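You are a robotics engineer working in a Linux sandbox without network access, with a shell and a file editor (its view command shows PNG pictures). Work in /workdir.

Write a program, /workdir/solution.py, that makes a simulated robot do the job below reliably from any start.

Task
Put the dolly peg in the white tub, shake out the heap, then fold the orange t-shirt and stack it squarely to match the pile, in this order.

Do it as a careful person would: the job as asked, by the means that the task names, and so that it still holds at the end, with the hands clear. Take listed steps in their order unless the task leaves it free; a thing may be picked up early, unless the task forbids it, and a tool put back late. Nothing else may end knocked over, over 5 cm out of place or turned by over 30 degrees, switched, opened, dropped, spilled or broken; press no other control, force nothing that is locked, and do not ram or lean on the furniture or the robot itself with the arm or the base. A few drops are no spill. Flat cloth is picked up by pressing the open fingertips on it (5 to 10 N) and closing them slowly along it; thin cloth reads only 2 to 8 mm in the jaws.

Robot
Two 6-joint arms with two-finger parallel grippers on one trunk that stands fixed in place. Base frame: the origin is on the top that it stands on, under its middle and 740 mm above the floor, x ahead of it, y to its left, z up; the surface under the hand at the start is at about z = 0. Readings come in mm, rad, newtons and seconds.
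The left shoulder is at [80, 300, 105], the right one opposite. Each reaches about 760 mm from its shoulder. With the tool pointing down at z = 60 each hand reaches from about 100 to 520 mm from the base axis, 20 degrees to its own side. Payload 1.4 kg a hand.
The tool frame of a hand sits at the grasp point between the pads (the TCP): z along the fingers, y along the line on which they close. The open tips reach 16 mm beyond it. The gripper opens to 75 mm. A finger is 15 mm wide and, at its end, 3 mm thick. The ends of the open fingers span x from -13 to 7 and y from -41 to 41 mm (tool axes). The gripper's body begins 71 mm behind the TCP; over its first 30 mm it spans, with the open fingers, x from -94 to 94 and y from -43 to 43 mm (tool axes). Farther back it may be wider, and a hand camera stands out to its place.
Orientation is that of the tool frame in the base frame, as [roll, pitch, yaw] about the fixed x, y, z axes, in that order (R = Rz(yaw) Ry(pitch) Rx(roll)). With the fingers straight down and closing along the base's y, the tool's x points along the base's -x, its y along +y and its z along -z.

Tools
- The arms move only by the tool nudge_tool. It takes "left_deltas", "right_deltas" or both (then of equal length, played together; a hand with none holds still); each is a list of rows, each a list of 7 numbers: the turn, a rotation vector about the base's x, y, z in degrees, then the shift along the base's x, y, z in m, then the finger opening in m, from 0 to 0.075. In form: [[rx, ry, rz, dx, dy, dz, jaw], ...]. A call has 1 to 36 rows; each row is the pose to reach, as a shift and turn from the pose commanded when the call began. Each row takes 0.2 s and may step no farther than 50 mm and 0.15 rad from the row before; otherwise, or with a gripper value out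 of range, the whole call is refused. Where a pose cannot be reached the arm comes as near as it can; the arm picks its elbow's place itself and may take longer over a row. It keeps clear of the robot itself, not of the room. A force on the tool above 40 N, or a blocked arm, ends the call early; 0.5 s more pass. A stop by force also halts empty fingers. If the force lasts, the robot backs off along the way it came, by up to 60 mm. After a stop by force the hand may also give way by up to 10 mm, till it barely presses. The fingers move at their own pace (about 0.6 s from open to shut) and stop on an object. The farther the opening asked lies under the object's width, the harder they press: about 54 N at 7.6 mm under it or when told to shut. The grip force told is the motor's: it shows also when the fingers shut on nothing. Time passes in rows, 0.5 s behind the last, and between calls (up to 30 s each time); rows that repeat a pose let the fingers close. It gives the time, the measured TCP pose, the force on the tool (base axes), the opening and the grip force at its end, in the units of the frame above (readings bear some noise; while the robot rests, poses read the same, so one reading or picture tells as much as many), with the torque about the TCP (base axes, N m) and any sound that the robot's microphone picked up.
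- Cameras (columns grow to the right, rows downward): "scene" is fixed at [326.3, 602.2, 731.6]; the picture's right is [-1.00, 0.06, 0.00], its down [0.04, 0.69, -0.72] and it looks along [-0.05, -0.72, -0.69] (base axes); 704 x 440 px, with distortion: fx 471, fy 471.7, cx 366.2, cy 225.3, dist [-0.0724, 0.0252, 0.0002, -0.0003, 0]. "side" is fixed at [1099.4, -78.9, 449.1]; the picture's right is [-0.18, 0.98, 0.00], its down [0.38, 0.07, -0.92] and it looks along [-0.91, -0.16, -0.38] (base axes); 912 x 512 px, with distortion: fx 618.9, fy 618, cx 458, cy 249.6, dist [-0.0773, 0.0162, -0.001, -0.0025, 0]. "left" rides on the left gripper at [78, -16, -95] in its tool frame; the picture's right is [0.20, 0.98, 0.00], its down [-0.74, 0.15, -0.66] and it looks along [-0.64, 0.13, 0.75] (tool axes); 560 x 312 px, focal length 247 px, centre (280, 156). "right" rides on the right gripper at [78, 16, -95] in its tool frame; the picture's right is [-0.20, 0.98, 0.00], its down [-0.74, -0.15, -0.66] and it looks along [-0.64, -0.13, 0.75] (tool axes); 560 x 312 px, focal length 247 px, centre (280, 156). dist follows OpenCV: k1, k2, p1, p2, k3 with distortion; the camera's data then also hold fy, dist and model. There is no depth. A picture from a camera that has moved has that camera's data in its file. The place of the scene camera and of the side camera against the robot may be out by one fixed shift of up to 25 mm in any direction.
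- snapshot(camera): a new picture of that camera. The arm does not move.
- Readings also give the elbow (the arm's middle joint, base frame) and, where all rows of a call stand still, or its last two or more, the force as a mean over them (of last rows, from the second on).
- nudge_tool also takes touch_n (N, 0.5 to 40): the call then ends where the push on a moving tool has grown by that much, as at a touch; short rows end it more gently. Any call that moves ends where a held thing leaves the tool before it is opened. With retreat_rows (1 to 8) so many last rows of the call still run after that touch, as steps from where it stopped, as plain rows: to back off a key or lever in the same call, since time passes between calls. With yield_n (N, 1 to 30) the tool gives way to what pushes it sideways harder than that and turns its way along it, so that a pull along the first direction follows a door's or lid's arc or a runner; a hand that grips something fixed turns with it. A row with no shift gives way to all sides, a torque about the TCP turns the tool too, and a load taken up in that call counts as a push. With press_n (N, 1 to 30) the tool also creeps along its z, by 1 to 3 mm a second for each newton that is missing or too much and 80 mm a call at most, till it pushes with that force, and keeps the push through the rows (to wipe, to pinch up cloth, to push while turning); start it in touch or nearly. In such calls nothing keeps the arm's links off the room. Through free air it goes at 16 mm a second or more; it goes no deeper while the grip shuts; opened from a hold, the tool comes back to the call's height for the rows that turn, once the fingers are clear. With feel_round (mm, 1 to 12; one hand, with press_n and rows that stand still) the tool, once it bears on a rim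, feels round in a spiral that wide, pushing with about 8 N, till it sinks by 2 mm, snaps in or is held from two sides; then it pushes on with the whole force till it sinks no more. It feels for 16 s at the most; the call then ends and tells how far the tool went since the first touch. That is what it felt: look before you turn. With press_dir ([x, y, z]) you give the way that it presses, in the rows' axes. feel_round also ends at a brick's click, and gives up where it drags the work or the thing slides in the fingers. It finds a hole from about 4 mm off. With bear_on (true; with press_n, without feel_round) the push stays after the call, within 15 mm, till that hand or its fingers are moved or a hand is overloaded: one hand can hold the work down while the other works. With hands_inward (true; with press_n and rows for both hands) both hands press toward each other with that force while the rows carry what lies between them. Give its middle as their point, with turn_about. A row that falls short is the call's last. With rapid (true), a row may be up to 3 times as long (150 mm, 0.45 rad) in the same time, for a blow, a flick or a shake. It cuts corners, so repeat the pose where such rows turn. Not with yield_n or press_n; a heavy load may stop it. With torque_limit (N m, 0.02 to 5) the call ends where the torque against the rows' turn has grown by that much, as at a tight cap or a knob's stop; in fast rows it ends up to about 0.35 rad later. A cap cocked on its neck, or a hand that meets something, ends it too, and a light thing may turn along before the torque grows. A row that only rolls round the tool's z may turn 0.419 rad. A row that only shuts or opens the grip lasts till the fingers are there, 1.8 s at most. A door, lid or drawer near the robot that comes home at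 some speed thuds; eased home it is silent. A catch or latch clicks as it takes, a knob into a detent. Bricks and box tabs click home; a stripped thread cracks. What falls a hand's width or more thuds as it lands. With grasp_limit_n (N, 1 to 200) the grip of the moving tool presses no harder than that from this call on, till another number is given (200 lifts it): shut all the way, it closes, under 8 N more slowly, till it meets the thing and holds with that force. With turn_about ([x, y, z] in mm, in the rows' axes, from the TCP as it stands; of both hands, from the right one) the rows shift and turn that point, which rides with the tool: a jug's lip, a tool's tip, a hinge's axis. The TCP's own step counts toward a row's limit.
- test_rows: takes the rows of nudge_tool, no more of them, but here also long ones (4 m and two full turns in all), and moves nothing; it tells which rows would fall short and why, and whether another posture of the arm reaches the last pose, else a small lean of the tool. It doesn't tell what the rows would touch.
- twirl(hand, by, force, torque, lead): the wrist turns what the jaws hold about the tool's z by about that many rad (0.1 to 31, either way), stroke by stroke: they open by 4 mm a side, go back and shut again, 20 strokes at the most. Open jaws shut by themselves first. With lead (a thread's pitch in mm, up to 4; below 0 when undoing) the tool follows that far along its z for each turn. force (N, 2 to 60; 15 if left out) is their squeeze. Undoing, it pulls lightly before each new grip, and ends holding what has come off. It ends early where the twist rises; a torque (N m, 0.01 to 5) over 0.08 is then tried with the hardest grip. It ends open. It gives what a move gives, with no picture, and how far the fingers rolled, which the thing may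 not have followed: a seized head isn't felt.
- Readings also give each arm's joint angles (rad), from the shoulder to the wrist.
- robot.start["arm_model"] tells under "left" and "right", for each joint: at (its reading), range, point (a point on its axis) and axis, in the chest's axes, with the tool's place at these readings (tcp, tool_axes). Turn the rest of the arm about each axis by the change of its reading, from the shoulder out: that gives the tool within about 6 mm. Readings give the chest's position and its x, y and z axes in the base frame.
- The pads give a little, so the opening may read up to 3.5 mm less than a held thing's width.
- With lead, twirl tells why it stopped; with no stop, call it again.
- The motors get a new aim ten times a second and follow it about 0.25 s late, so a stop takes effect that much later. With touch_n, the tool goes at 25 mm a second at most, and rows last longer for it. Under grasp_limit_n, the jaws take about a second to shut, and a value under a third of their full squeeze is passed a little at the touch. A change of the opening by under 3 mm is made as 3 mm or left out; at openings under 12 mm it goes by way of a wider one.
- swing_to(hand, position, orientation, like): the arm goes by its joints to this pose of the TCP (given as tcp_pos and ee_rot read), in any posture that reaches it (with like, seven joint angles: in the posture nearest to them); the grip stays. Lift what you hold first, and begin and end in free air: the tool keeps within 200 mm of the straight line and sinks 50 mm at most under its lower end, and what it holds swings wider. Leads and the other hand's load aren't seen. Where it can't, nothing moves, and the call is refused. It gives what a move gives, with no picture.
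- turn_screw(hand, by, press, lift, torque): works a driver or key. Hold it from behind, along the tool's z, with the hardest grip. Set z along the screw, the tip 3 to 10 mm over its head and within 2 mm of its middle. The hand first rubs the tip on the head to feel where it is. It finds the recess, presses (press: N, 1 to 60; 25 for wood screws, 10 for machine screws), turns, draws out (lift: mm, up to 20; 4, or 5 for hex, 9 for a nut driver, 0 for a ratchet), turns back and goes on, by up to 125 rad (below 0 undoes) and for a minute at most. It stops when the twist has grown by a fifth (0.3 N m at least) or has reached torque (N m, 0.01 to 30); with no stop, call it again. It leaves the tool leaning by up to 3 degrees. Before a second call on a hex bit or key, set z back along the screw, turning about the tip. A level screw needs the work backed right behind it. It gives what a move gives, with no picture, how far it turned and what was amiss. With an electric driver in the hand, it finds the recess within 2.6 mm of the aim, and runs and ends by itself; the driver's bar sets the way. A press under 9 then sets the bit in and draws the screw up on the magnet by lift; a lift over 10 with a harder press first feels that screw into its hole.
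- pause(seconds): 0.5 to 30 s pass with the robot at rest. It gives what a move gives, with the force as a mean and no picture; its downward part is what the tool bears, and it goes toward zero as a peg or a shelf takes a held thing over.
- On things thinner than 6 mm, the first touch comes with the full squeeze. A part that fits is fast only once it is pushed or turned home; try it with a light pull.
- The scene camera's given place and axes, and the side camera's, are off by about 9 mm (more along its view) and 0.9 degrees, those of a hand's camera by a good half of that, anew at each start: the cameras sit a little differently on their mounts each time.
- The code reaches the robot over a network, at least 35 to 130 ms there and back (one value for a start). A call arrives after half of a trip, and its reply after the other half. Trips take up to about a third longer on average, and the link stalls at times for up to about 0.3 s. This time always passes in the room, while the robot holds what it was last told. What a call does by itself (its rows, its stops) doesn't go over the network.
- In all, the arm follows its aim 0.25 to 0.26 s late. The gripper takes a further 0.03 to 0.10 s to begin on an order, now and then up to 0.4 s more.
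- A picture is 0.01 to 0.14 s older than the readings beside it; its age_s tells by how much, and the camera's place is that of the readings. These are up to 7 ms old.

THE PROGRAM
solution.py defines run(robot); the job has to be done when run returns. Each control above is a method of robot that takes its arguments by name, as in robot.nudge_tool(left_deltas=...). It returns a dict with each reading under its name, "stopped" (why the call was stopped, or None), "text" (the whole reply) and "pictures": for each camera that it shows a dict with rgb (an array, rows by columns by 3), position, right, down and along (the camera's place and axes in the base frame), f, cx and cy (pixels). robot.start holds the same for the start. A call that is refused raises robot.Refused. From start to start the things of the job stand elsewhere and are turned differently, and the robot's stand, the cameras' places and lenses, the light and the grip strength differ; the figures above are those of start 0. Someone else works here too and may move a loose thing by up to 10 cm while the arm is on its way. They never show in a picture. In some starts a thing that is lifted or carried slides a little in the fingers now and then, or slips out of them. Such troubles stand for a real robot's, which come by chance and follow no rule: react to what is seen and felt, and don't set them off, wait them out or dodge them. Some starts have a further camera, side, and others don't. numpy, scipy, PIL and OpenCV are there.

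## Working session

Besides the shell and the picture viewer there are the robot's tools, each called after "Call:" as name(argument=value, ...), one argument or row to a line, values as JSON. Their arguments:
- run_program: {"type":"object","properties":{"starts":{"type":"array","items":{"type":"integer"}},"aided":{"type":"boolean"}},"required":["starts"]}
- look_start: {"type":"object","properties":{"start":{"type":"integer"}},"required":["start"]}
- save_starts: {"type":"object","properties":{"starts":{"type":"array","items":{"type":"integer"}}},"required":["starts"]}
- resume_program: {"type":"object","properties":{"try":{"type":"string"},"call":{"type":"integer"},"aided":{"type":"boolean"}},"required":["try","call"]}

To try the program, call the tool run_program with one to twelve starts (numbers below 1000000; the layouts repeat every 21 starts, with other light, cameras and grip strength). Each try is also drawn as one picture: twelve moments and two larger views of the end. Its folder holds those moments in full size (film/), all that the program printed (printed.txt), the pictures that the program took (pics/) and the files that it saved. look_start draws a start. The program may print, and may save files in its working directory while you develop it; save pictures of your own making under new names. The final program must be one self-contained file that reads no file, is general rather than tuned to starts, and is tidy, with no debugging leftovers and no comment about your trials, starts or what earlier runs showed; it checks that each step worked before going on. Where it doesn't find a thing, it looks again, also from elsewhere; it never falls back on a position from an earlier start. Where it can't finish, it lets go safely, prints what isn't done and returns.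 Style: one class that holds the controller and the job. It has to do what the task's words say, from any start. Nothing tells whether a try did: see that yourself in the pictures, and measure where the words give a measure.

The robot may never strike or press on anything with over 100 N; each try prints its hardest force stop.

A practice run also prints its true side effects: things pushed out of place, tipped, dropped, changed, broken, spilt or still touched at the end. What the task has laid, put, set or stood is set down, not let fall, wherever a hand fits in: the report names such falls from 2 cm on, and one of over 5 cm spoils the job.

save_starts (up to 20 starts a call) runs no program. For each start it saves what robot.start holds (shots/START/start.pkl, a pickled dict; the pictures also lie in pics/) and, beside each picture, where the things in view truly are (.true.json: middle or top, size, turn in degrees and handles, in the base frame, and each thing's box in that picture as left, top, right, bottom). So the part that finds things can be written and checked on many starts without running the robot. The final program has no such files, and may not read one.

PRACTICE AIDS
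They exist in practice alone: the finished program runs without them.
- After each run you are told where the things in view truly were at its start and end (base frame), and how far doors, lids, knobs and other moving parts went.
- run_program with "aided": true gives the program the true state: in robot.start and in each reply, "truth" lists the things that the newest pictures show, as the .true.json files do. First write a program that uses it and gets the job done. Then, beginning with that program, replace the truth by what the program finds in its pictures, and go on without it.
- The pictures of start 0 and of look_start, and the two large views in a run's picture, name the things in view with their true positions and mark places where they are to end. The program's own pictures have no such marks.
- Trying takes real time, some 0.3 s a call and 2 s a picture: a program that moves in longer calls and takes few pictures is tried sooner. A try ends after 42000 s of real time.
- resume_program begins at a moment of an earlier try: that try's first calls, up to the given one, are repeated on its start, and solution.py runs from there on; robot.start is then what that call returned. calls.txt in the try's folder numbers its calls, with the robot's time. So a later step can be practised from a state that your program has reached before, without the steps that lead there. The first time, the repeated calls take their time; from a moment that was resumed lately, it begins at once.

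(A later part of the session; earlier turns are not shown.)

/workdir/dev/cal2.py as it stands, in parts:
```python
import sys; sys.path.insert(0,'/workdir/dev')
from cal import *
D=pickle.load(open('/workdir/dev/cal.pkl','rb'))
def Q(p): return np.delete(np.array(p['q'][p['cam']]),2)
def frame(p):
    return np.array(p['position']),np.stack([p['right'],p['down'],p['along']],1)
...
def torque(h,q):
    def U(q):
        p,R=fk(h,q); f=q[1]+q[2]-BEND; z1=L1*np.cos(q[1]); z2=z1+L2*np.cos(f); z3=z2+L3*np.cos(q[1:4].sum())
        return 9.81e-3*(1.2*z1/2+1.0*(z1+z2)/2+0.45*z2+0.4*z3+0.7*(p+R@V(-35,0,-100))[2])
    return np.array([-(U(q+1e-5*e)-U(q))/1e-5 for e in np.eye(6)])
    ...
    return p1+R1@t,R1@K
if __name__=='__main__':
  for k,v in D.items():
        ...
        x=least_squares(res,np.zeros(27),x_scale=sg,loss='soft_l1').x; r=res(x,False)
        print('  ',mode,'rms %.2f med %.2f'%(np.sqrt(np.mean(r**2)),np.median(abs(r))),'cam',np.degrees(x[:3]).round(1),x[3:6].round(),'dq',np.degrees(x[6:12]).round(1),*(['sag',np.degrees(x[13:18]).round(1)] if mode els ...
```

```bash
cd /workdir; cat > dev/cal3.py <<'EOF'
import sys; sys.path.insert(0,'/workdir/dev')
from cal2 import *
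def fkv(h,q):
    s=SIDE[h]; phi=q[:,1:4].sum(1); f=q[:,1]+q[:,2]-BEND; psi=-s*q[:,0]
    r=20+L1*np.sin(q[:,1])+L2*np.sin(f)+L3*np.sin(phi); z=105+L1*np.cos(q[:,1])+L2*np.cos(f)+L3*np.cos(phi)
    R=(Rot.from_euler('ZYX',np.c_[psi,phi,-s*(q[:,4]-PI/2)])*Rot.from_euler('z',-s*q[:,5])).as_matrix()
    return np.c_[60+r*np.cos(psi),300*s+r*np.sin(psi),z]+R@V(OFF,0,L4),R
S={}
for k,v in D.items():
    rows=[(p,e) for p in v for e in p['edges']]; h=k[1]
    q=np.array([Q(p) for p,e in rows]); p0,R0=fkv(h,q); c=np.array([frame(p)[0] for p,e in rows]); C=np.array([frame(p)[1] for p,e in rows])
    S[k]=dict(q=q,t=np.einsum('nji,nj->ni',R0,c-p0),K=R0.transpose(0,2,1)@C,e=np.array([e for p,e in rows]),tau=np.array([torque(h,x) for x in q]),idx=[i for i,p in enumerate(v) for e in p['edges']])
starts=sorted({k[0] for k in D}); keys=list(S)
def resid(k,a,T,g):
    d=S[k]; h=k[1]
    dq=a[6:12]+g[:6]*d['tau']/V(1,5,4,1.2,0.6,0.2)+g[6:12]*np.tanh(d['tau']/V(1,.2,.2,.05,.05,.03))
    p,R=fkv(h,d['q']+dq); c=p+np.einsum('nij,nj->ni',R,d['t']+a[3:6]); C=R@Rot.from_rotvec(a[:3]).as_matrix()@d['K']
    li=d['e'][:,0].astype(int); Y=Rz(T[3]); A=np.array([[0,T[0],g[14]],[0,T[1],g[14]],[T[2],0,g[14]]])[li]@Y.T; dr=np.array([[1,0,0],[1,0,0],[0,1,0.]])[li]@Y.T
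    l=np.einsum('nji,nj->ni',C,np.cross(A-c,dr)); l/=np.hypot(l[:,0],l[:,1])[:,None]
    uv=d['e'][:,1:3]-[280,156]; uv=uv*(1+g[12]+g[13]*((uv/247)**2).sum(1))[:,None]
    return (l*np.c_[uv,np.full(len(uv),247)]).sum(1)
sa=np.r_[[.007]*3,[3.5]*3,.01,.01,.012,.03,.03,.03]; sT=V(15,15,15,.02); sg=np.r_[[.02]*6,[.01]*6,.01,.02,3]
sig=np.r_[np.tile(sa,8),np.tile(sT,4),sg]
def parts(x): return x[:96].reshape(8,12),x[96:112].reshape(4,4)+[-410,410,-50,0],x[112:]
def allres(x):
    a,T,g=parts(x); return [resid(k,a[i],T[starts.index(k[0])],g) for i,k in enumerate(keys)]
if __name__=='__main__':
    x=least_squares(lambda x:np.r_[np.concatenate(allres(x))/0.4,x/sig],np.zeros(len(sig)),x_scale=sig).x
    x=least_squares(lambda x:np.r_[np.arcsinh(np.concatenate(allres(x))/0.4),x/sig],x,x_scale=sig).x
    a,T,g=parts(x)
    for i,(k,r) in enumerate(zip(keys,allres(x))):
        print(k,'rms %.2f med %.2f'%(np.sqrt(np.mean(r**2)),np.median(abs(r))),np.degrees(a[i,:3]).round(1),a[i,3:6].round(),np.degrees(a[i,6:]).round(1),[(S[k]['idx'][j],int(S[k]['e'][j,0]),int(S[k]['e'][j,3]),round(float(r[j]),1)) for j in np.nonzero(abs(r)>1.5)[0]])
    print(starts,T*[1,1,1,57.3]); print('sag',np.degrees(g[:6]),'play',np.degrees(g[6:12]),g[12:]*[100,100,1])
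EOF
python3 dev/cal3.py
```

```text
('start19', 'left') rms 0.36 med 0.17 [ 0.1 -0.2  0.1] [-4. -5.  1.] [-0.2 -0.5 -0.   0.6 -0.8  1.6] []
('start19', 'right') rms 0.65 med 0.29 [-0.   0.1  0.1] [-12.  -3.  -1.] [ 0.1 -0.1 -0.4  0.2  0.   1.8] [(2, 0, 15, -1.8), (3, 1, 33, -1.5), (7, 0, 23, -2.1)]
('_start2', 'left') rms 0.45 med 0.28 [-0.2 -0.1  0.2] [ 4. -5. -9.] [-0.5 -0.  -0.   4.2 -0.1 -1.2] []
('_start2', 'right') rms 0.87 med 0.40 [-0.2 -0.5 -0.1] [ 0.  2. -9.] [ 1.4  0.3 -1.5  0.3  2.1 -1.1] [(2, 0, 63, -1.7), (3, 1, 40, -2.2), (3, 1, 40, -2.2), (5, 1, 58, -2.3), (6, 1, 33, 1.8), (11, 2, 57, -2.2), (15, 1, 43, 2.9), (21, 1, 50, -1.6)]
('_start7', 'left') rms 0.47 med 0.23 [ 0.2 -0.2  0.1] [-0. -2. -5.] [ 0.5 -0.6  0.1  1.5  1.4 -1.1] [(2, 0, 64, 2.1)]
('_start7', 'right') rms 1.20 med 0.31 [ 0.2 -0.2  0.1] [-10.  -1.   6.] [-0.7  0.1  0.2  1.4 -1.9  2.4] [(0, 1, 52, 2.8), (5, 1, 54, -2.1), (6, 1, 47, 3.3), (7, 0, 25, -1.8), (7, 0, 25, -2.5), (8, 0, 42, -1.9), (11, 0, 12, -2.9), (11, 0, 12, -3.1), (12, 1, 30, -1.9), (14, 0, 15, 1.7), (14, 0, 15, 1.8), (15, 1, 55, -2.4), (18, 1, 13, 2.1), (18, 1, 13, 3.2), (19, 1, 24, 1.6), (19, 1, 24, 2.2), (21, 1, 45, -1.6)]
('_start8', 'left') rms 0.52 med 0.21 [ 0.1 -0.6 -0.2] [ 2.  2. -9.] [-0.8 -0.7  0.3 -0.8 -0.7  2.3] [(9, 0, 19, 1.9), (9, 0, 19, 2.1)]
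('_start8', 'right') rms 0.94 med 0.30 [0.6 0.  0.1] [-7.  2.  3.] [ 1.2 -0.1 -1.1 -1.8  1.2  2.7] [(2, 0, 77, -2.0), (3, 1, 34, -2.0), (7, 0, 39, 2.1), (7, 2, 60, -4.5), (11, 0, 28, -2.2), (11, 0, 28, -2.6), (11, 2, 57, -1.6)]
['_start2', '_start7', '_start8', 'start19'] [[-419.34  397.13  -58.3     0.65]
 [-411.92  400.92  -61.66   -0.34]
 [-415.44  394.4   -46.05    0.62]
 [-417.87  395.69  -55.3     0.01]]
sag [ 0.   -0.17  1.22  0.12 -0.45  0.3 ] play [ 0.    0.22 -1.75  0.02  0.09 -0.15] [0.83 0.17 5.04]
```

```bash
cd /workdir; ls; ls runs; cat dev/lib.py; cat dev/kin.py
```

```text
dev
pics
runs
shots
solution.py
start0
view
003_start0
004_start0
005_start0
005_start1
005_start2
005_start4
006_start0
006_start1
006_start2
006_start4
007_start2
008_start2
009_start2
010_start19
010_start2
010_start7
010_start8
import numpy as np, cv2, time, pickle, os, sys
from kin import *
from scipy.optimize import least_squares
np.set_printoptions(precision=2,suppress=True,linewidth=200)
HANDS=('left','right')
def I(v): return '('+','.join(str(int(round(float(a)))) for a in v)+')'
def cam_in_tool(hand):
    s=SIDE[hand]
    r=np.array([0.2*s,0.98,0]); a=np.array([-0.64,0.13*s,0.755]); r/=np.linalg.norm(r); a-=r*(a@r); a/=np.linalg.norm(a)
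    return np.array([78,-16*s,-95.]),np.stack([r,np.cross(a,r),a],1)
def look_q(hand,pos,target,q0=None,w=300):
    t,C=cam_in_tool(hand); pos=np.array(pos,float); target=np.array(target,float)
    def res(q):
        p,R=fk(hand,q); c=p+R@t; d=target-c; d/=np.linalg.norm(d)
        return np.r_[c-pos,w*(R@C[:,2]-d),10*(q-qs)]
    best=None
    for qs in ([q0] if q0 is not None else [[0.5,0.2,1.0,1.3,1.0,1.6],[0.5,0.2,1.0,1.3,2.1,-1.6],[0.5,0.2,1.0,1.3,2.1,1.6],[0.5,0.2,1.0,1.3,1.0,-1.6]]):
        qs=np.array(qs); lo=LO+0.08; lo[2]=0.45
        r=least_squares(res,np.clip(qs,lo+.01,HI-.09),bounds=(lo,HI-0.08))
        if best is None or r.cost<best.cost: best=r
    return best.x
def down(hand,p,tilt=0,jaw_yaw=None,lean_yaw=None):
    """tool tilted outward by tilt; tool -x heading lean_yaw"""
    s=SIDE[hand]
    a=np.arctan2(p[1]-300*s,p[0]-60) if lean_yaw is None else lean_yaw
    return Rz(a)@Ry(PI-tilt)
class Bot:
    def __init__(s,robot,state=None):
        s.robot=robot; s.r=robot.start; s.cmd={}; s.jaw={}; s.n=0; s.hist={}
        for h in HANDS: s.sync(h); s.jaw[h]=75. if s.r[h+'_grip_width']>70 else 0.
        if state:
            run,call=state; s.hist={k:v for k,v in pickle.load(open(f'/workdir/runs/{run}/state.pkl','rb')).items() if k<=call}; s.cmd,s.jaw=map(dict,s.hist[call]); s.n=call
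        s.t0=time.time(); sys.stdout=open('log.txt','w',buffering=1)
    def pose(s,h): return np.array(s.r[h+'_tcp_pos']),Rot.from_euler('xyz',s.r[h+'_ee_rot']).as_matrix()
    def sync(s,h): s.cmd[h]=s.pose(h)
    def note(s):
        s.n+=1; s.hist[s.n]=(dict(s.cmd),dict(s.jaw)); pickle.dump(s.hist,open('state.pkl','wb'))
    def snap(s,*cams):
        out=[]
        for c in cams:
            r=s.robot.snapshot(camera=c); s.note(); out.append(r['pictures'][c]); s.truth=r.get('truth')
            pic=dict(out[-1]); pic['cam']=c; pic['q']={h:s.r[h+'_joint angles'] for h in HANDS}; pic['jaw']={h:s.r[h+'_grip_width'] for h in HANDS}; pic['truth']=s.truth
            pickle.dump(pic,open(f'p{s.n:03d}_{c}.pkl','wb')); cv2.imwrite(f'p{s.n:03d}_{c}.png',pic['rgb'][...,::-1])
        print(f'[{s.n}] snap',*cams)
        return out
    def shirt(s):
        for t in (s.truth or []):
            if t['name'].startswith('orange'): print('    own',*map(I,t['own_corners']),'neck',I(t['neck']),'open',t['lies_open'],'top',t['top_z'],'box',*map(I,t['corners'])); return t
    def pause(s,t):
        s.r=s.robot.pause(seconds=t); s.note(); s.show('pause')
    def show(s,tag,hands=HANDS):
        r=s.r; txt=f"[{s.n}] {tag} t={r['time_s']} real={time.time()-s.t0:.0f} {r['stopped'] or ''}"
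        for h in hands:
            p,R=s.pose(h); e=Rot.from_matrix(R@s.cmd[h][1].T).as_rotvec(degrees=True)
            txt+=f" |{h[0]} {I(p)} e{I(p-s.cmd[h][0])} F{I(r[h+'_contact_force'])} w={r[h+'_grip_width']}"
        print(txt)
        for l in r['text'].split('\n'):
            if not l.startswith(('left_','right_','time_s','chest','left joints','right joints')): print('     >',l)
    def play(s,paths,tag='',**kw):
        n=max(len(v) for v in paths.values())
        paths={h:list(v)+[v[-1]]*(n-len(v)) for h,v in paths.items()}
        for i in range(0,n,36):
            args={}
            for h,v in paths.items():
                p0,R0=s.cmd[h]
                args[h+'_deltas']=[[*Rot.from_matrix(R@R0.T).as_rotvec(degrees=True).tolist(),*((p-p0)/1000).tolist(),float(j)/1000] for p,R,j in v[i:i+36]]
            s.r=s.robot.nudge_tool(**args,**kw)
            for h,v in paths.items():
                p,R,j=v[i:i+36][-1]; s.cmd[h]=(np.array(p,float),R); s.jaw[h]=j
            bad=s.r['stopped'] or 'out of reach' in s.r['text']
            s.n+=1; s.show(tag,list(paths)); s.n-=1
            if bad or 'press_n' in kw:
                for h in paths: s.sync(h)
            s.note()
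            if bad: break
        return s.r
    def seg(s,h,a,b,n,joint,ease=False):
        (p0,R0,j0),(p1,R1,j1)=a,b; out=[]
        if joint: q0,q1=ik(h,p0,R0),ik(h,p1,R1)
        rv=Rot.from_matrix(R1@R0.T).as_rotvec()
        for k in range(1,n+1):
            u=k/n
            if ease: u=(1-np.cos(PI*u))/2
            p,R=fk(h,q0+u*(q1-q0)) if joint else (p0+u*(p1-p0),Rot.from_rotvec(u*rv).as_matrix()@R0)
            out.append((p,R,j0+u*(j1-j0)))
        return out
    def go(s,tag='',joint=False,step=40,turn=0.13,hold=0,n=1,ease=False,kw={},**tg):
        """tg: hand=(p,R[,jaw]) or list of those"""
        tg={h:(v if isinstance(v,list) else [v]) for h,v in tg.items()}
        last={h:(*s.cmd[h],s.jaw[h]) for h in tg}; paths={h:[] for h in tg}; n0=n
        for i in range(max(len(v) for v in tg.values())):
            nxt={}
            for h,v in tg.items():
                w=v[min(i,len(v)-1)]
                nxt[h]=(last[h][0] if w[0] is None else np.array(w[0],float),last[h][1] if w[1] is None else w[1],w[2] if len(w)>2 else last[h][2])
            n=n0
            while True:
                sg={h:s.seg(h,last[h],nxt[h],n,joint,ease) for h in tg}; ok=True
                for h in tg:
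                    w=[last[h]]+sg[h]
                    for a,b in zip(w,w[1:]):
                        if np.linalg.norm(a[0]-b[0])>step or Rot.from_matrix(a[1]@b[1].T).magnitude()>turn: ok=False
                if ok: break
                n+=1
            for h in tg: paths[h]+=sg[h]
            last=nxt
        for h in tg:
            m=min(margin(h,p,R) for p,R,j in paths[h])
            if m<0.01: print('  !! margin',h,round(m,3))
            paths[h]+=[paths[h][-1]]*hold
        return s.play(paths,tag,**kw)
    def grip(s,hold=2,n=1,kw={},**jaws):
        return s.go('grip',hold=hold,n=n,kw=kw,**{h:(None,None,j) for h,j in jaws.items()})
def project(pic,P):
    P=np.asarray(P,float); d=P-pic['position']; z=d@pic['along']; x=d@pic['right']/z; y=d@pic['down']/z
    if 'dist' in pic:
        k1,k2,p1,p2,k3=pic['dist']; r2=np.minimum(x*x+y*y,1.5); g=1+r2*(k1+r2*(k2+r2*k3))
        x,y=x*g+2*p1*x*y+p2*(r2+2*x*x),y*g+p1*(r2+2*y*y)+2*p2*x*y
    u=pic['cx']+pic['f']*x; v=pic['cy']+pic.get('fy',pic['f'])*y
    return np.stack([np.where(z>1,u,-1e4),np.where(z>1,v,-1e4)],-1)
def ortho(pic,z=0,res=1.5,x=(0,950),y=(-450,450)):
    X,Y=np.meshgrid(np.arange(x[1],x[0],-res),np.arange(y[1],y[0],-res),indexing='ij')
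    uv=project(pic,np.stack([X,Y,0*X+z],-1)).astype(np.float32)-0.5
    return cv2.remap(pic['rgb'],uv[...,0],uv[...,1],cv2.INTER_LINEAR)
def load(run,name):
    import json
    b=f'/workdir/runs/{run}/pics/{name}'
    p={k:(np.array(v) if isinstance(v,list) else v) for k,v in json.load(open(b+'.json')).items()}
    p['rgb']=cv2.imread(b+'.png')[...,::-1].copy(); return p
def grid(im,res=1.5,x=(0,950),y=(-450,450)):
    im=im.copy()
    for X in range(int(np.ceil(x[0]/100))*100,x[1],100):
        for Y in range(int(np.ceil(y[0]/100))*100,y[1],100):
            c=(int((y[1]-Y)/res),int((x[1]-X)/res)); cv2.drawMarker(im,c,(255,255,255),0,5,1)
            if Y==0: cv2.putText(im,str(X),(2,c[1]),0,0.35,(255,255,0),1)
            if X==100: cv2.putText(im,str(Y),(c[0]-10,im.shape[0]-4),0,0.35,(255,255,0),1)
    return im
def ikv(hand,p,R):
    s=SIDE[hand]; w=np.asarray(p,float)-R@np.array([OFF,0,L4])-np.array([60,300*s,105])
    psi=np.arctan2(w[...,1],w[...,0]); c,sn=np.cos(psi)[...,None],np.sin(psi)[...,None]
    M0=c*R[...,0,:]+sn*R[...,1,:]; M1=c*R[...,1,:]-sn*R[...,0,:]
    b=np.arcsin(np.clip(-M1[...,2],-1,1)); phi=np.arctan2(M0[...,2],R[...,2,2]); phi=np.where(phi<-PI/4,phi+2*PI,phi)
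    r=np.hypot(w[...,0],w[...,1])-20-L3*np.sin(phi); z=w[...,2]-L3*np.cos(phi)
    k=(r*r+z*z-L1*L1-L2*L2)/(2*L1*L2); e=np.arccos(np.clip(k,-1,1))
    q2=np.arctan2(r,z)-np.arctan2(L2*np.sin(e),L1+L2*np.cos(e)); q3=e+BEND
    q=np.stack([-s*psi,q2,q3,phi-q2-q3,PI/2-s*b,-s*np.arctan2(M1[...,0],M1[...,1])],-1)
    m=np.minimum(np.minimum(q-LO,HI-q).min(-1),np.where(k>1,1-k,e)-0.25)
    return q,m
def tool(head,pitch=0,roll=0):
    """head: heading of tool x (camera side); pitch>0 points fingers away from camera side; roll about tool x"""
    a=np.stack(np.broadcast_arrays(np.asarray(head)+PI,PI-np.asarray(pitch),roll),-1)
    return Rot.from_euler('ZYX',a.reshape(-1,3)).as_matrix().reshape(a.shape[:-1]+(3,3))
def fit(hand,p,head,pitch=0,roll=0,w=(1,1,4),need=0.08,pr=(-0.9,0.62),verbose=True):
    H,P,Q=np.meshgrid(np.radians(np.arange(-90,91,5)),np.arange(pr[0],pr[1]+.001,0.05),np.arange(-1.6,1.61,0.05),indexing='ij')
    R=tool(head+H,P,Q); q,m=ikv(hand,p,R)
    c=(w[0]*H)**2+(w[1]*(P-pitch))**2+(w[2]*(Q-roll))**2+1e3*np.maximum(need-m,0)
    i=np.unravel_index(c.argmin(),c.shape)
    if verbose: print('   fit',hand,I(p),'dhead,pitch,roll',np.degrees([H[i],P[i],Q[i]]).round(),'m',m[i].round(2))
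    return R[i]
def startno(): return int(os.getcwd().split('start')[-1].split('_')[0])

BODY=np.array([[94,y,z] for y in(-30,30) for z in(-107,-83)]+[[x,y,-71] for x in(-94,20) for y in(-43,43)]+[[-94,y,-240] for y in(-35,35)],float)
_H,_P,_Q=np.meshgrid(np.radians(np.arange(-180,180,7.5)),np.radians(np.arange(-60,125,5)),np.radians(np.arange(-125,126,5)),indexing='ij')
def near(hand,p,Rw,floor=8,need=0.1,prev=None,keep=0.3,wz=1):
    """reachable orientation nearest Rw that keeps the body off the table"""
    p=np.array(p,float); rng=np.random.default_rng(0)
    def cost(R):
        q,m=ikv(hand,p,R); low=(p[2]+R[:,2,:]@BODY.T).min(1)
        c=((R-Rw)**2*[1,1,wz]).sum((1,2))+100*np.maximum(need-m,0)+0.3*np.maximum(floor-low,0)
        if prev is not None: c+=keep*((q-prev)**2).sum(1)
        return c
    R=np.concatenate([Rw[None],Rot.random(6000,random_state=1).as_matrix()])
    for sg in (0.25,0.1,0.04,0.015):
        c=cost(R); top=R[np.argsort(c)[:4]]
        R=np.concatenate([top,(Rot.from_rotvec(rng.normal(0,sg,(600,3))).as_matrix()[:,None]@top[None]).reshape(-1,3,3)])
    R=R[cost(R).argmin()]
    if ikv(hand,p,R)[1]<need-0.05: print('   !! near: poor margin',hand,I(p),ikv(hand,p,R)[1])
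    return R
FAST=dict(joint=True,step=90,turn=0.3,kw=dict(rapid=True))
def reach(h,p): return np.hypot(p[0]-60,p[1]-300*SIDE[h])
def pinch(b,T,opening=45,z=0,over=True):
    """T: hand -> (xy, head)"""
    P={h:np.array([*T[h][0],16.+z]) for h in T}; R={h:fit(h,P[h],T[h][1],need=0.12) for h in T}
    if over: b.go('over',**{h:(P[h]+[0,0,60],near(h,P[h]+[0,0,60],R[h],need=0.06),opening) for h in T},**FAST)
    b.go('down',joint=True,step=25,hold=1,**{h:(P[h]-[0,0,8],R[h]) for h in T})
    tg={}
    for h in T:
        m=b.pose(h)[0]; c=b.cmd[h][0].copy(); c[2]=m[2]-(6+reach(h,m)/32); c[:2]+=np.clip(P[h][:2]-m[:2],-8,8); tg[h]=c
    b.play({h:[(tg[h]+[0,0,dz],R[h],j) for dz,j in ((1,opening),(0,opening*0.7),(-1,opening*0.35),(0,0),(0,0))] for h in T},'pinch')
def pair(c,ang,half,pitch=0.2,prev=None,**kw):
    """ang: heading from the right hand to the left hand"""
    c=np.array(c,float); out={}
    for h in HANDS:
        a=ang if h=='left' else ang+PI; p=c+half*np.array([np.cos(a),np.sin(a),0])
        out[h]=(p,near(h,p,tool(a,pitch),prev=None if prev is None else ik(h,*prev[h]),**kw))
    return out
def carry(b,tag,way,pitch=0.2,gokw={},**kw):
    W=[]; prev=b.cmd
    for c,ang,half in way: prev=pair(c,np.radians(ang),half,pitch,prev,**kw); W.append(prev)
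    b.go(tag,**{'joint':True,**gokw},**{h:[w[h] for w in W] for h in HANDS})
def release(b,hands,opening=40,up=70):
    b.go('open',**{h:(b.cmd[h][0]+[0,0,3],None,opening) for h in hands},hold=2)
    b.go('up',joint=True,**{h:(b.cmd[h][0]+[0,0,up],near(h,b.cmd[h][0]+[0,0,up],b.cmd[h][1])) for h in hands})
QL=look_q('left',(330,290,480),(350,230,0)); QR=look_q('right',(330,-190,480),(350,-130,0))
def survey(b,*more):
    b.go('look',left=(*fk('left',QL),0),right=(*fk('right',QR),0),hold=3,**FAST)
    b.snap('left','right',*more); return b.shirt()
def V(*a): return np.array(a,float)
def scoop(b,T,opening=36,z=0,pitch=0.0):
    """T: hand -> (xy, inward unit vector, head); the inner finger stays at xy"""
    P={h:V(*T[h][0],16.+z) for h in T}; D={h:V(*T[h][1],0) for h in T}
    S={h:P[h]-D[h]*opening/2 for h in T}; R={h:fit(h,S[h],T[h][2],pitch,need=0.12) for h in T}
    b.go('over',**{h:(S[h]+[0,0,50],near(h,S[h]+[0,0,50],R[h],need=0.06),opening) for h in T},**FAST)
    b.go('down',joint=True,step=25,hold=1,**{h:(S[h]-[0,0,8+z],R[h]) for h in T})
    tg={}
    for h in T:
        m=b.pose(h)[0]; c=b.cmd[h][0].copy(); c[2]=m[2]-(5+reach(h,m)/36); c[:2]+=np.clip(S[h][:2]-m[:2],-8,8); tg[h]=c
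    b.play({h:[(tg[h]+[0,0,dz]+D[h]*(opening-j)/2,R[h],j) for dz,j in ((1,opening),(0,opening*0.7),(-1,opening*0.35),(0,0),(0,0))] for h in T},'pinch')
def arc(b,tag,ends,height,zend=24,us=(0.12,0.3,0.5,0.7,0.88,1),Rw=None,step=25):
    W={}
    for h,e in ends.items():
        a=b.pose(h)[0]; R0=b.cmd[h][1]; prev=b.cmd[h]; W[h]=[]
        for u in us:
            p=a+(V(*e,zend)-a)*u; p[2]+=height[h]*(1-abs(2*u-1)**1.6)
            prev=(p,near(h,p,R0 if Rw is None else Rw(h,u),prev=ik(h,*prev),keep=0.1)); W[h].append(prev)
    b.go(tag,joint=True,step=step,hold=1,**W)
import numpy as np
from scipy.spatial.transform import Rotation as Rot
PI=np.pi
SIDE={'left':1,'right':-1}
L1,L2,BEND,L3,L4,OFF=264.0,252.3,0.2402,74.4,165.9,44.0
LO=np.array([-2.583,-1.535,0.035,-1.535,0.035,-2.059]); HI=np.array([3.019,2.059,3.054,1.535,3.106,2.059])
def Rz(a): c,s=np.cos(a),np.sin(a); return np.array([[c,-s,0],[s,c,0],[0,0,1.]])
def Ry(a): c,s=np.cos(a),np.sin(a); return np.array([[c,0,s],[0,1.,0],[-s,0,c]])
def Rx(a): c,s=np.cos(a),np.sin(a); return np.array([[1.,0,0],[0,c,-s],[0,s,c]])
def fk(hand,q):
    s=SIDE[hand]; A=Rz(-s*q[0]); phi=q[1]+q[2]+q[3]; f=q[1]+q[2]-BEND
    p5=np.array([20+L1*np.sin(q[1])+L2*np.sin(f)+L3*np.sin(phi),0,L1*np.cos(q[1])+L2*np.cos(f)+L3*np.cos(phi)])
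    R=A@Ry(phi)@Rx(-s*(q[4]-PI/2))@Rz(-s*q[5])
    return np.array([60,300*s,105])+A@p5+R@np.array([OFF,0,L4]),R
def ik(hand,p,R):
    s=SIDE[hand]; w=np.asarray(p,float)-R@np.array([OFF,0,L4])-np.array([60,300*s,105])
    psi=np.arctan2(w[1],w[0]); M=Rz(-psi)@R
    b=np.arcsin(np.clip(-M[1,2],-1,1)); phi=np.arctan2(M[0,2],M[2,2])
    if phi<-PI/4: phi+=2*PI
    c=np.arctan2(M[1,0],M[1,1])
    r=np.hypot(w[0],w[1])-20-L3*np.sin(phi); z=w[2]-L3*np.cos(phi)
    k=(r*r+z*z-L1*L1-L2*L2)/(2*L1*L2)
    if abs(k)>1: return None
    e=np.arccos(k); q2=np.arctan2(r,z)-np.arctan2(L2*np.sin(e),L1+L2*np.cos(e)); q3=e+BEND
    return np.array([-s*psi,q2,q3,phi-q2-q3,PI/2-s*b,-s*c])
def margin(hand,p,R):
    q=ik(hand,p,R)
    if q is None: return -1
    return min((q-LO).min(),(HI-q).min(),q[2]-BEND-0.15)
```

```bash
cd /workdir; cat solution.py; cat dev/mock.py; cat dev/last.sh; cat dev/orth.py; cat dev/cal.py; cat dev/cal3.py
```

```text
import sys; sys.path.insert(0,'/workdir/dev')
from lib import *
def run(robot):
    b=Bot(robot); rng=np.random.default_rng(1)
    for k in range(22):
        T={}
        for h in HANDS:
            s=SIDE[h]
            while True:
                pos=rng.uniform([200,130,230],[560,380,540])*[1,s,1]; tg=rng.uniform([60,-50,0],[450,330,0])*[1,s,1]
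                sg=rng.choice([-1,1]); q=look_q(h,pos,tg,[0,0.2,1.0,1.3,PI/2-0.6*sg,1.6*sg])
                p,R=fk(h,q); t,C=cam_in_tool(h); d=tg-(p+R@t)
                if p[2]>190 and s*p[1]>140 and (R@C[:,2])@d/np.linalg.norm(d)>0.97 and (R@C)[2,2]<-0.75: break
            T[h]=(p,R,0 if k%4 else 75)
        b.go('look',hold=4,**T,**FAST)
        b.snap('left','right')
"""kinematic stand-in for the robot: checks row limits and reach"""
import sys,os,pickle,runpy,json,glob
sys.path.insert(0,'/workdir/dev')
from lib import *
class Refused(Exception): pass
class Mock:
    Refused=Refused
    def __init__(s,k,state=None):
        s.start=pickle.load(open(f'/workdir/shots/{k}/start.pkl','rb')); s.t=0
        s.truth=json.load(open(f'/workdir/shots/{k}/pics/000_scene.true.json'))['things']; s.start['truth']=s.truth
        s.cmd={h:(np.array(s.start[h+'_tcp_pos']),Rot.from_euler('xyz',s.start[h+'_ee_rot']).as_matrix()) for h in HANDS}; s.jaw={h:75. for h in HANDS}
        if state:
            s.cmd,s.jaw=pickle.load(open(f'/workdir/runs/{state[0]}/state.pkl','rb'))[state[1]]; s.start.update(s.reply())
    def reply(s):
        r={'stopped':None,'text':'','time_s':round(s.t,1),'truth':s.truth}
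        for h in HANDS:
            p,R=s.cmd[h]; q=ik(h,p,R)
            r.update({h+'_tcp_pos':list(p),h+'_ee_rot':list(Rot.from_matrix(R).as_euler('xyz')),h+'_contact_force':[0,0,0],h+'_mean force':[0,0,0],h+'_grip_width':max(s.jaw[h],4),h+'_joint angles':list(np.insert(q,2,0))})
        return r
    def nudge_tool(s,left_deltas=None,right_deltas=None,rapid=False,**kw):
        k=3 if rapid else 1
        for h,rows in (('left',left_deltas),('right',right_deltas)):
            if rows is None: continue
            assert 1<=len(rows)<=36; p0,R0=s.cmd[h]; a=s.cmd[h]
            for i,w in enumerate(rows):
                b=(p0+1000*np.array(w[3:6]),Rot.from_rotvec(w[:3],degrees=True).as_matrix()@R0)
                assert np.linalg.norm(a[0]-b[0])<=50*k and Rot.from_matrix(a[1]@b[1].T).magnitude()<=0.15*k and 0<=w[6]<=0.075,(h,i,w)
                assert margin(h,*b)>0,(h,i,b[0],ik(h,*b))
                a=b
            s.cmd[h]=a; s.jaw[h]=1000*rows[-1][6]; n=len(rows)
        s.t+=0.2*n+0.5
        return s.reply()
    def pause(s,seconds): s.t+=seconds; return s.reply()
    def snapshot(s,camera): return {'pictures':{camera:s.start['pictures'][camera]},'truth':s.truth,'stopped':None,'text':''}
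if __name__=='__main__':
    state=(sys.argv[2],int(sys.argv[3])) if len(sys.argv)>3 else None
    for k in sys.argv[1].split(','):
        d=f'/tmp/mock_start{k}'; os.makedirs(d,exist_ok=True); os.chdir(d)
        m=Mock(int(k)%21,state); runpy.run_path('/workdir/solution.py')['run'](m); sys.stdout.flush(); print('mock ok',k,round(m.t),'s',file=sys.stderr)
#!/bin/bash
# last.sh cols width [pattern]: log and montage of the newest run
cd /workdir; date +%T; r=${RUN:-$(ls -d runs/* | tail -1)}; echo $r; grep -v -e '^   fit' -e '] snap' $r/log.txt | cut -c1-190; tail -n 8 $r/printed.txt
python3 dev/montage.py view/a.png $1 $2 $r/${3:-p[0-9]*}.png
import sys; sys.path.insert(0,'/workdir/dev')
from lib import *
from montage import montage
def P(f): return pickle.load(open(f,'rb'))
def draw(pic,res=1.5,x=(0,950),y=(-450,450),z=3):
    im=grid(ortho(pic,z,res,x,y),res,x,y)[...,::-1].copy()
    px=lambda p:(int((y[1]-p[1])/res),int((x[1]-p[0])/res))
    for t in pic.get('truth') or []:
        if 'own_corners' in t:
            for c in t['own_corners']+[t['neck']]: cv2.circle(im,px(c),3,(255,0,255),1)
        elif 'centre' in t and t['centre'][2]>-10:
            R=Rz(np.radians(t['yaw']))[:2,:2]; c=np.array([[1,1],[1,-1],[-1,-1],[-1,1]])*np.array(t['size'][:2])/2@R.T+t['centre'][:2]
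            cv2.polylines(im,[np.array([px(p) for p in c])],True,(0,0,255),1)
    return im
if __name__=='__main__':
    a=sys.argv; res=float(a[1]); x=eval(a[2]); y=eval(a[3])
    montage([draw(P(f),res,x,y) for f in a[4:]],'/workdir/view/a.png',min(3,len(a)-4),None,[f[-24:] for f in a[4:]])
import sys,glob; sys.path.insert(0,'/workdir/dev')
from lib import *
from ov import P
from scipy.ndimage import map_coordinates
def greenness(rgb):
    f=cv2.GaussianBlur(rgb.astype(np.float32),(0,0),0.8); return (f[...,1]-f[...,0])/(f.sum(2)+30)
LINES=[((-50,-410),(1150,-410),(0,-1)),((-50,410),(1150,410),(0,1)),((-50,-410),(-50,410),(-1,0))]
def edges(pic):
    rgb=cv2.GaussianBlur(pic['rgb'].astype(np.float32),(0,0),0.6); g=greenness(pic['rgb']); H,W=g.shape
    lvl=np.median(g[g>0.02]); out=[]
    for li,(a,c,n) in enumerate(LINES):
        pts=np.c_[np.linspace(a,c,200),np.zeros(200)]; uv=project(pic,pts); uo=project(pic,pts+[*n,0])
        t=np.gradient(uv,axis=0); ok=(uv[:,0]>-25)&(uv[:,0]<W+25)&(uv[:,1]>-25)&(uv[:,1]<H+25)
        if ok.sum()<5: continue
        A,B=uv[ok][[0,-1]]; d=(B-A)/np.linalg.norm(B-A); nr=V(-d[1],d[0]); nr*=np.sign(nr@(uo-uv)[ok][0])
        s=np.arange(0,np.linalg.norm(B-A),4.); k=np.arange(-32,32.1,0.5)
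        S=A+s[:,None,None]*d+k[None,:,None]*nr
        prof=map_coordinates(g,[S[...,1]-.5,S[...,0]-.5],order=1,cval=np.nan)
        red=map_coordinates(rgb[...,0],[S[...,1]-.5,S[...,0]-.5],order=1,cval=np.nan)
        cand=[]
        for i in range(len(s)):
            p=prof[i]; r=red[i]
            for j in np.nonzero((p[:-1]>lvl*0.35)&(p[1:]<=lvl*0.35))[0]:
                if j<12 or j>len(k)-12: continue
                if p[j-11:j-4].min()>lvl*0.5 and p[j+5:j+11].max()<-0.02 and r[j:j+6].max()>r[j-10:j-5].mean()+15:
                    dr=np.diff(r[j-4:j+5]); m=np.clip(dr,0,None)**2; cand.append((s[i],k[j-4]+0.25+0.5*(m*np.arange(8)).sum()/m.sum()))
        if len(cand)<8: continue
        c=np.array(cand); best=None; rng=np.random.default_rng(0)
        for _ in range(60):
            i,j=rng.choice(len(c),2,False)
            if abs(c[i,0]-c[j,0])<15: continue
            m=(c[j,1]-c[i,1])/(c[j,0]-c[i,0]); inl=np.abs(c[:,1]-c[i,1]-m*(c[:,0]-c[i,0]))<1
            if abs(m)<0.2 and (best is None or inl.sum()>best.sum()): best=inl
        if best is None or best.sum()<10: continue
        c=c[best]; f=np.polyfit(c[:,0],c[:,1],1); e=np.array([c[:,0].mean()-c[:,0].std(),c[:,0].mean()+c[:,0].std()])
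        for x in e: out.append((li,*(A+x*d+np.polyval(f,x)*nr),len(c),np.std(c[:,1]-np.polyval(f,c[:,0]))))
    return out
if __name__=='__main__':
    D={}
    for r in sorted(glob.glob('/workdir/runs/010_*')):
        for f in sorted(glob.glob(r+'/p0*.pkl')):
            pic=P(f); e=edges(pic); del pic['rgb']; pic['edges']=e; D.setdefault((r[-7:],pic['cam']),[]).append(pic)
    pickle.dump(D,open('/workdir/dev/cal.pkl','wb'))
    for k,v in D.items(): print(k,[len(p['edges'])//2 for p in v],np.mean([e[4] for p in v for e in p['edges']]))
import sys; sys.path.insert(0,'/workdir/dev')
from cal2 import *
def fkv(h,q):
    s=SIDE[h]; phi=q[:,1:4].sum(1); f=q[:,1]+q[:,2]-BEND; psi=-s*q[:,0]
    r=20+L1*np.sin(q[:,1])+L2*np.sin(f)+L3*np.sin(phi); z=105+L1*np.cos(q[:,1])+L2*np.cos(f)+L3*np.cos(phi)
    R=(Rot.from_euler('ZYX',np.c_[psi,phi,-s*(q[:,4]-PI/2)])*Rot.from_euler('z',-s*q[:,5])).as_matrix()
    return np.c_[60+r*np.cos(psi),300*s+r*np.sin(psi),z]+R@V(OFF,0,L4),R
S={}
for k,v in D.items():
    rows=[(p,e) for p in v for e in p['edges']]; h=k[1]
    q=np.array([Q(p) for p,e in rows]); p0,R0=fkv(h,q); c=np.array([frame(p)[0] for p,e in rows]); C=np.array([frame(p)[1] for p,e in rows])
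    S[k]=dict(q=q,t=np.einsum('nji,nj->ni',R0,c-p0),K=R0.transpose(0,2,1)@C,e=np.array([e for p,e in rows]),tau=np.array([torque(h,x) for x in q]),idx=[i for i,p in enumerate(v) for e in p['edges']])
starts=sorted({k[0] for k in D}); keys=list(S)
def resid(k,a,T,g):
    d=S[k]; h=k[1]
    dq=a[6:12]+g[:6]*d['tau']/V(1,5,4,1.2,0.6,0.2)+g[6:12]*np.tanh(d['tau']/V(1,.2,.2,.05,.05,.03))
    p,R=fkv(h,d['q']+dq); c=p+np.einsum('nij,nj->ni',R,d['t']+a[3:6]); C=R@Rot.from_rotvec(a[:3]).as_matrix()@d['K']
    li=d['e'][:,0].astype(int); Y=Rz(T[3]); A=np.array([[0,T[0],g[14]],[0,T[1],g[14]],[T[2],0,g[14]]])[li]@Y.T; dr=np.array([[1,0,0],[1,0,0],[0,1,0.]])[li]@Y.T
    l=np.einsum('nji,nj->ni',C,np.cross(A-c,dr)); l/=np.hypot(l[:,0],l[:,1])[:,None]
    uv=d['e'][:,1:3]-[280,156]; uv=uv*(1+g[12]+g[13]*((uv/247)**2).sum(1))[:,None]
    return (l*np.c_[uv,np.full(len(uv),247)]).sum(1)
sa=np.r_[[.007]*3,[3.5]*3,.01,.01,.012,.03,.03,.03]; sT=V(15,15,15,.02); sg=np.r_[[.02]*6,[.01]*6,.01,.02,3]
sig=np.r_[np.tile(sa,8),np.tile(sT,4),sg]
def parts(x): return x[:96].reshape(8,12),x[96:112].reshape(4,4)+[-410,410,-50,0],x[112:]
def allres(x):
    a,T,g=parts(x); return [resid(k,a[i],T[starts.index(k[0])],g) for i,k in enumerate(keys)]
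if __name__=='__main__':
    x=least_squares(lambda x:np.r_[np.concatenate(allres(x))/0.4,x/sig],np.zeros(len(sig)),x_scale=sig).x
    x=least_squares(lambda x:np.r_[np.arcsinh(np.concatenate(allres(x))/0.4),x/sig],x,x_scale=sig).x
    a,T,g=parts(x)
    for i,(k,r) in enumerate(zip(keys,allres(x))):
        print(k,'rms %.2f med %.2f'%(np.sqrt(np.mean(r**2)),np.median(abs(r))),np.degrees(a[i,:3]).round(1),a[i,3:6].round(),np.degrees(a[i,6:]).round(1),[(S[k]['idx'][j],int(S[k]['e'][j,0]),int(S[k]['e'][j,3]),round(float(r[j]),1)) for j in np.nonzero(abs(r)>1.5)[0]])
    print(starts,T*[1,1,1,57.3]); print('sag',np.degrees(g[:6]),'play',np.degrees(g[6:12]),g[12:]*[100,100,1])
```

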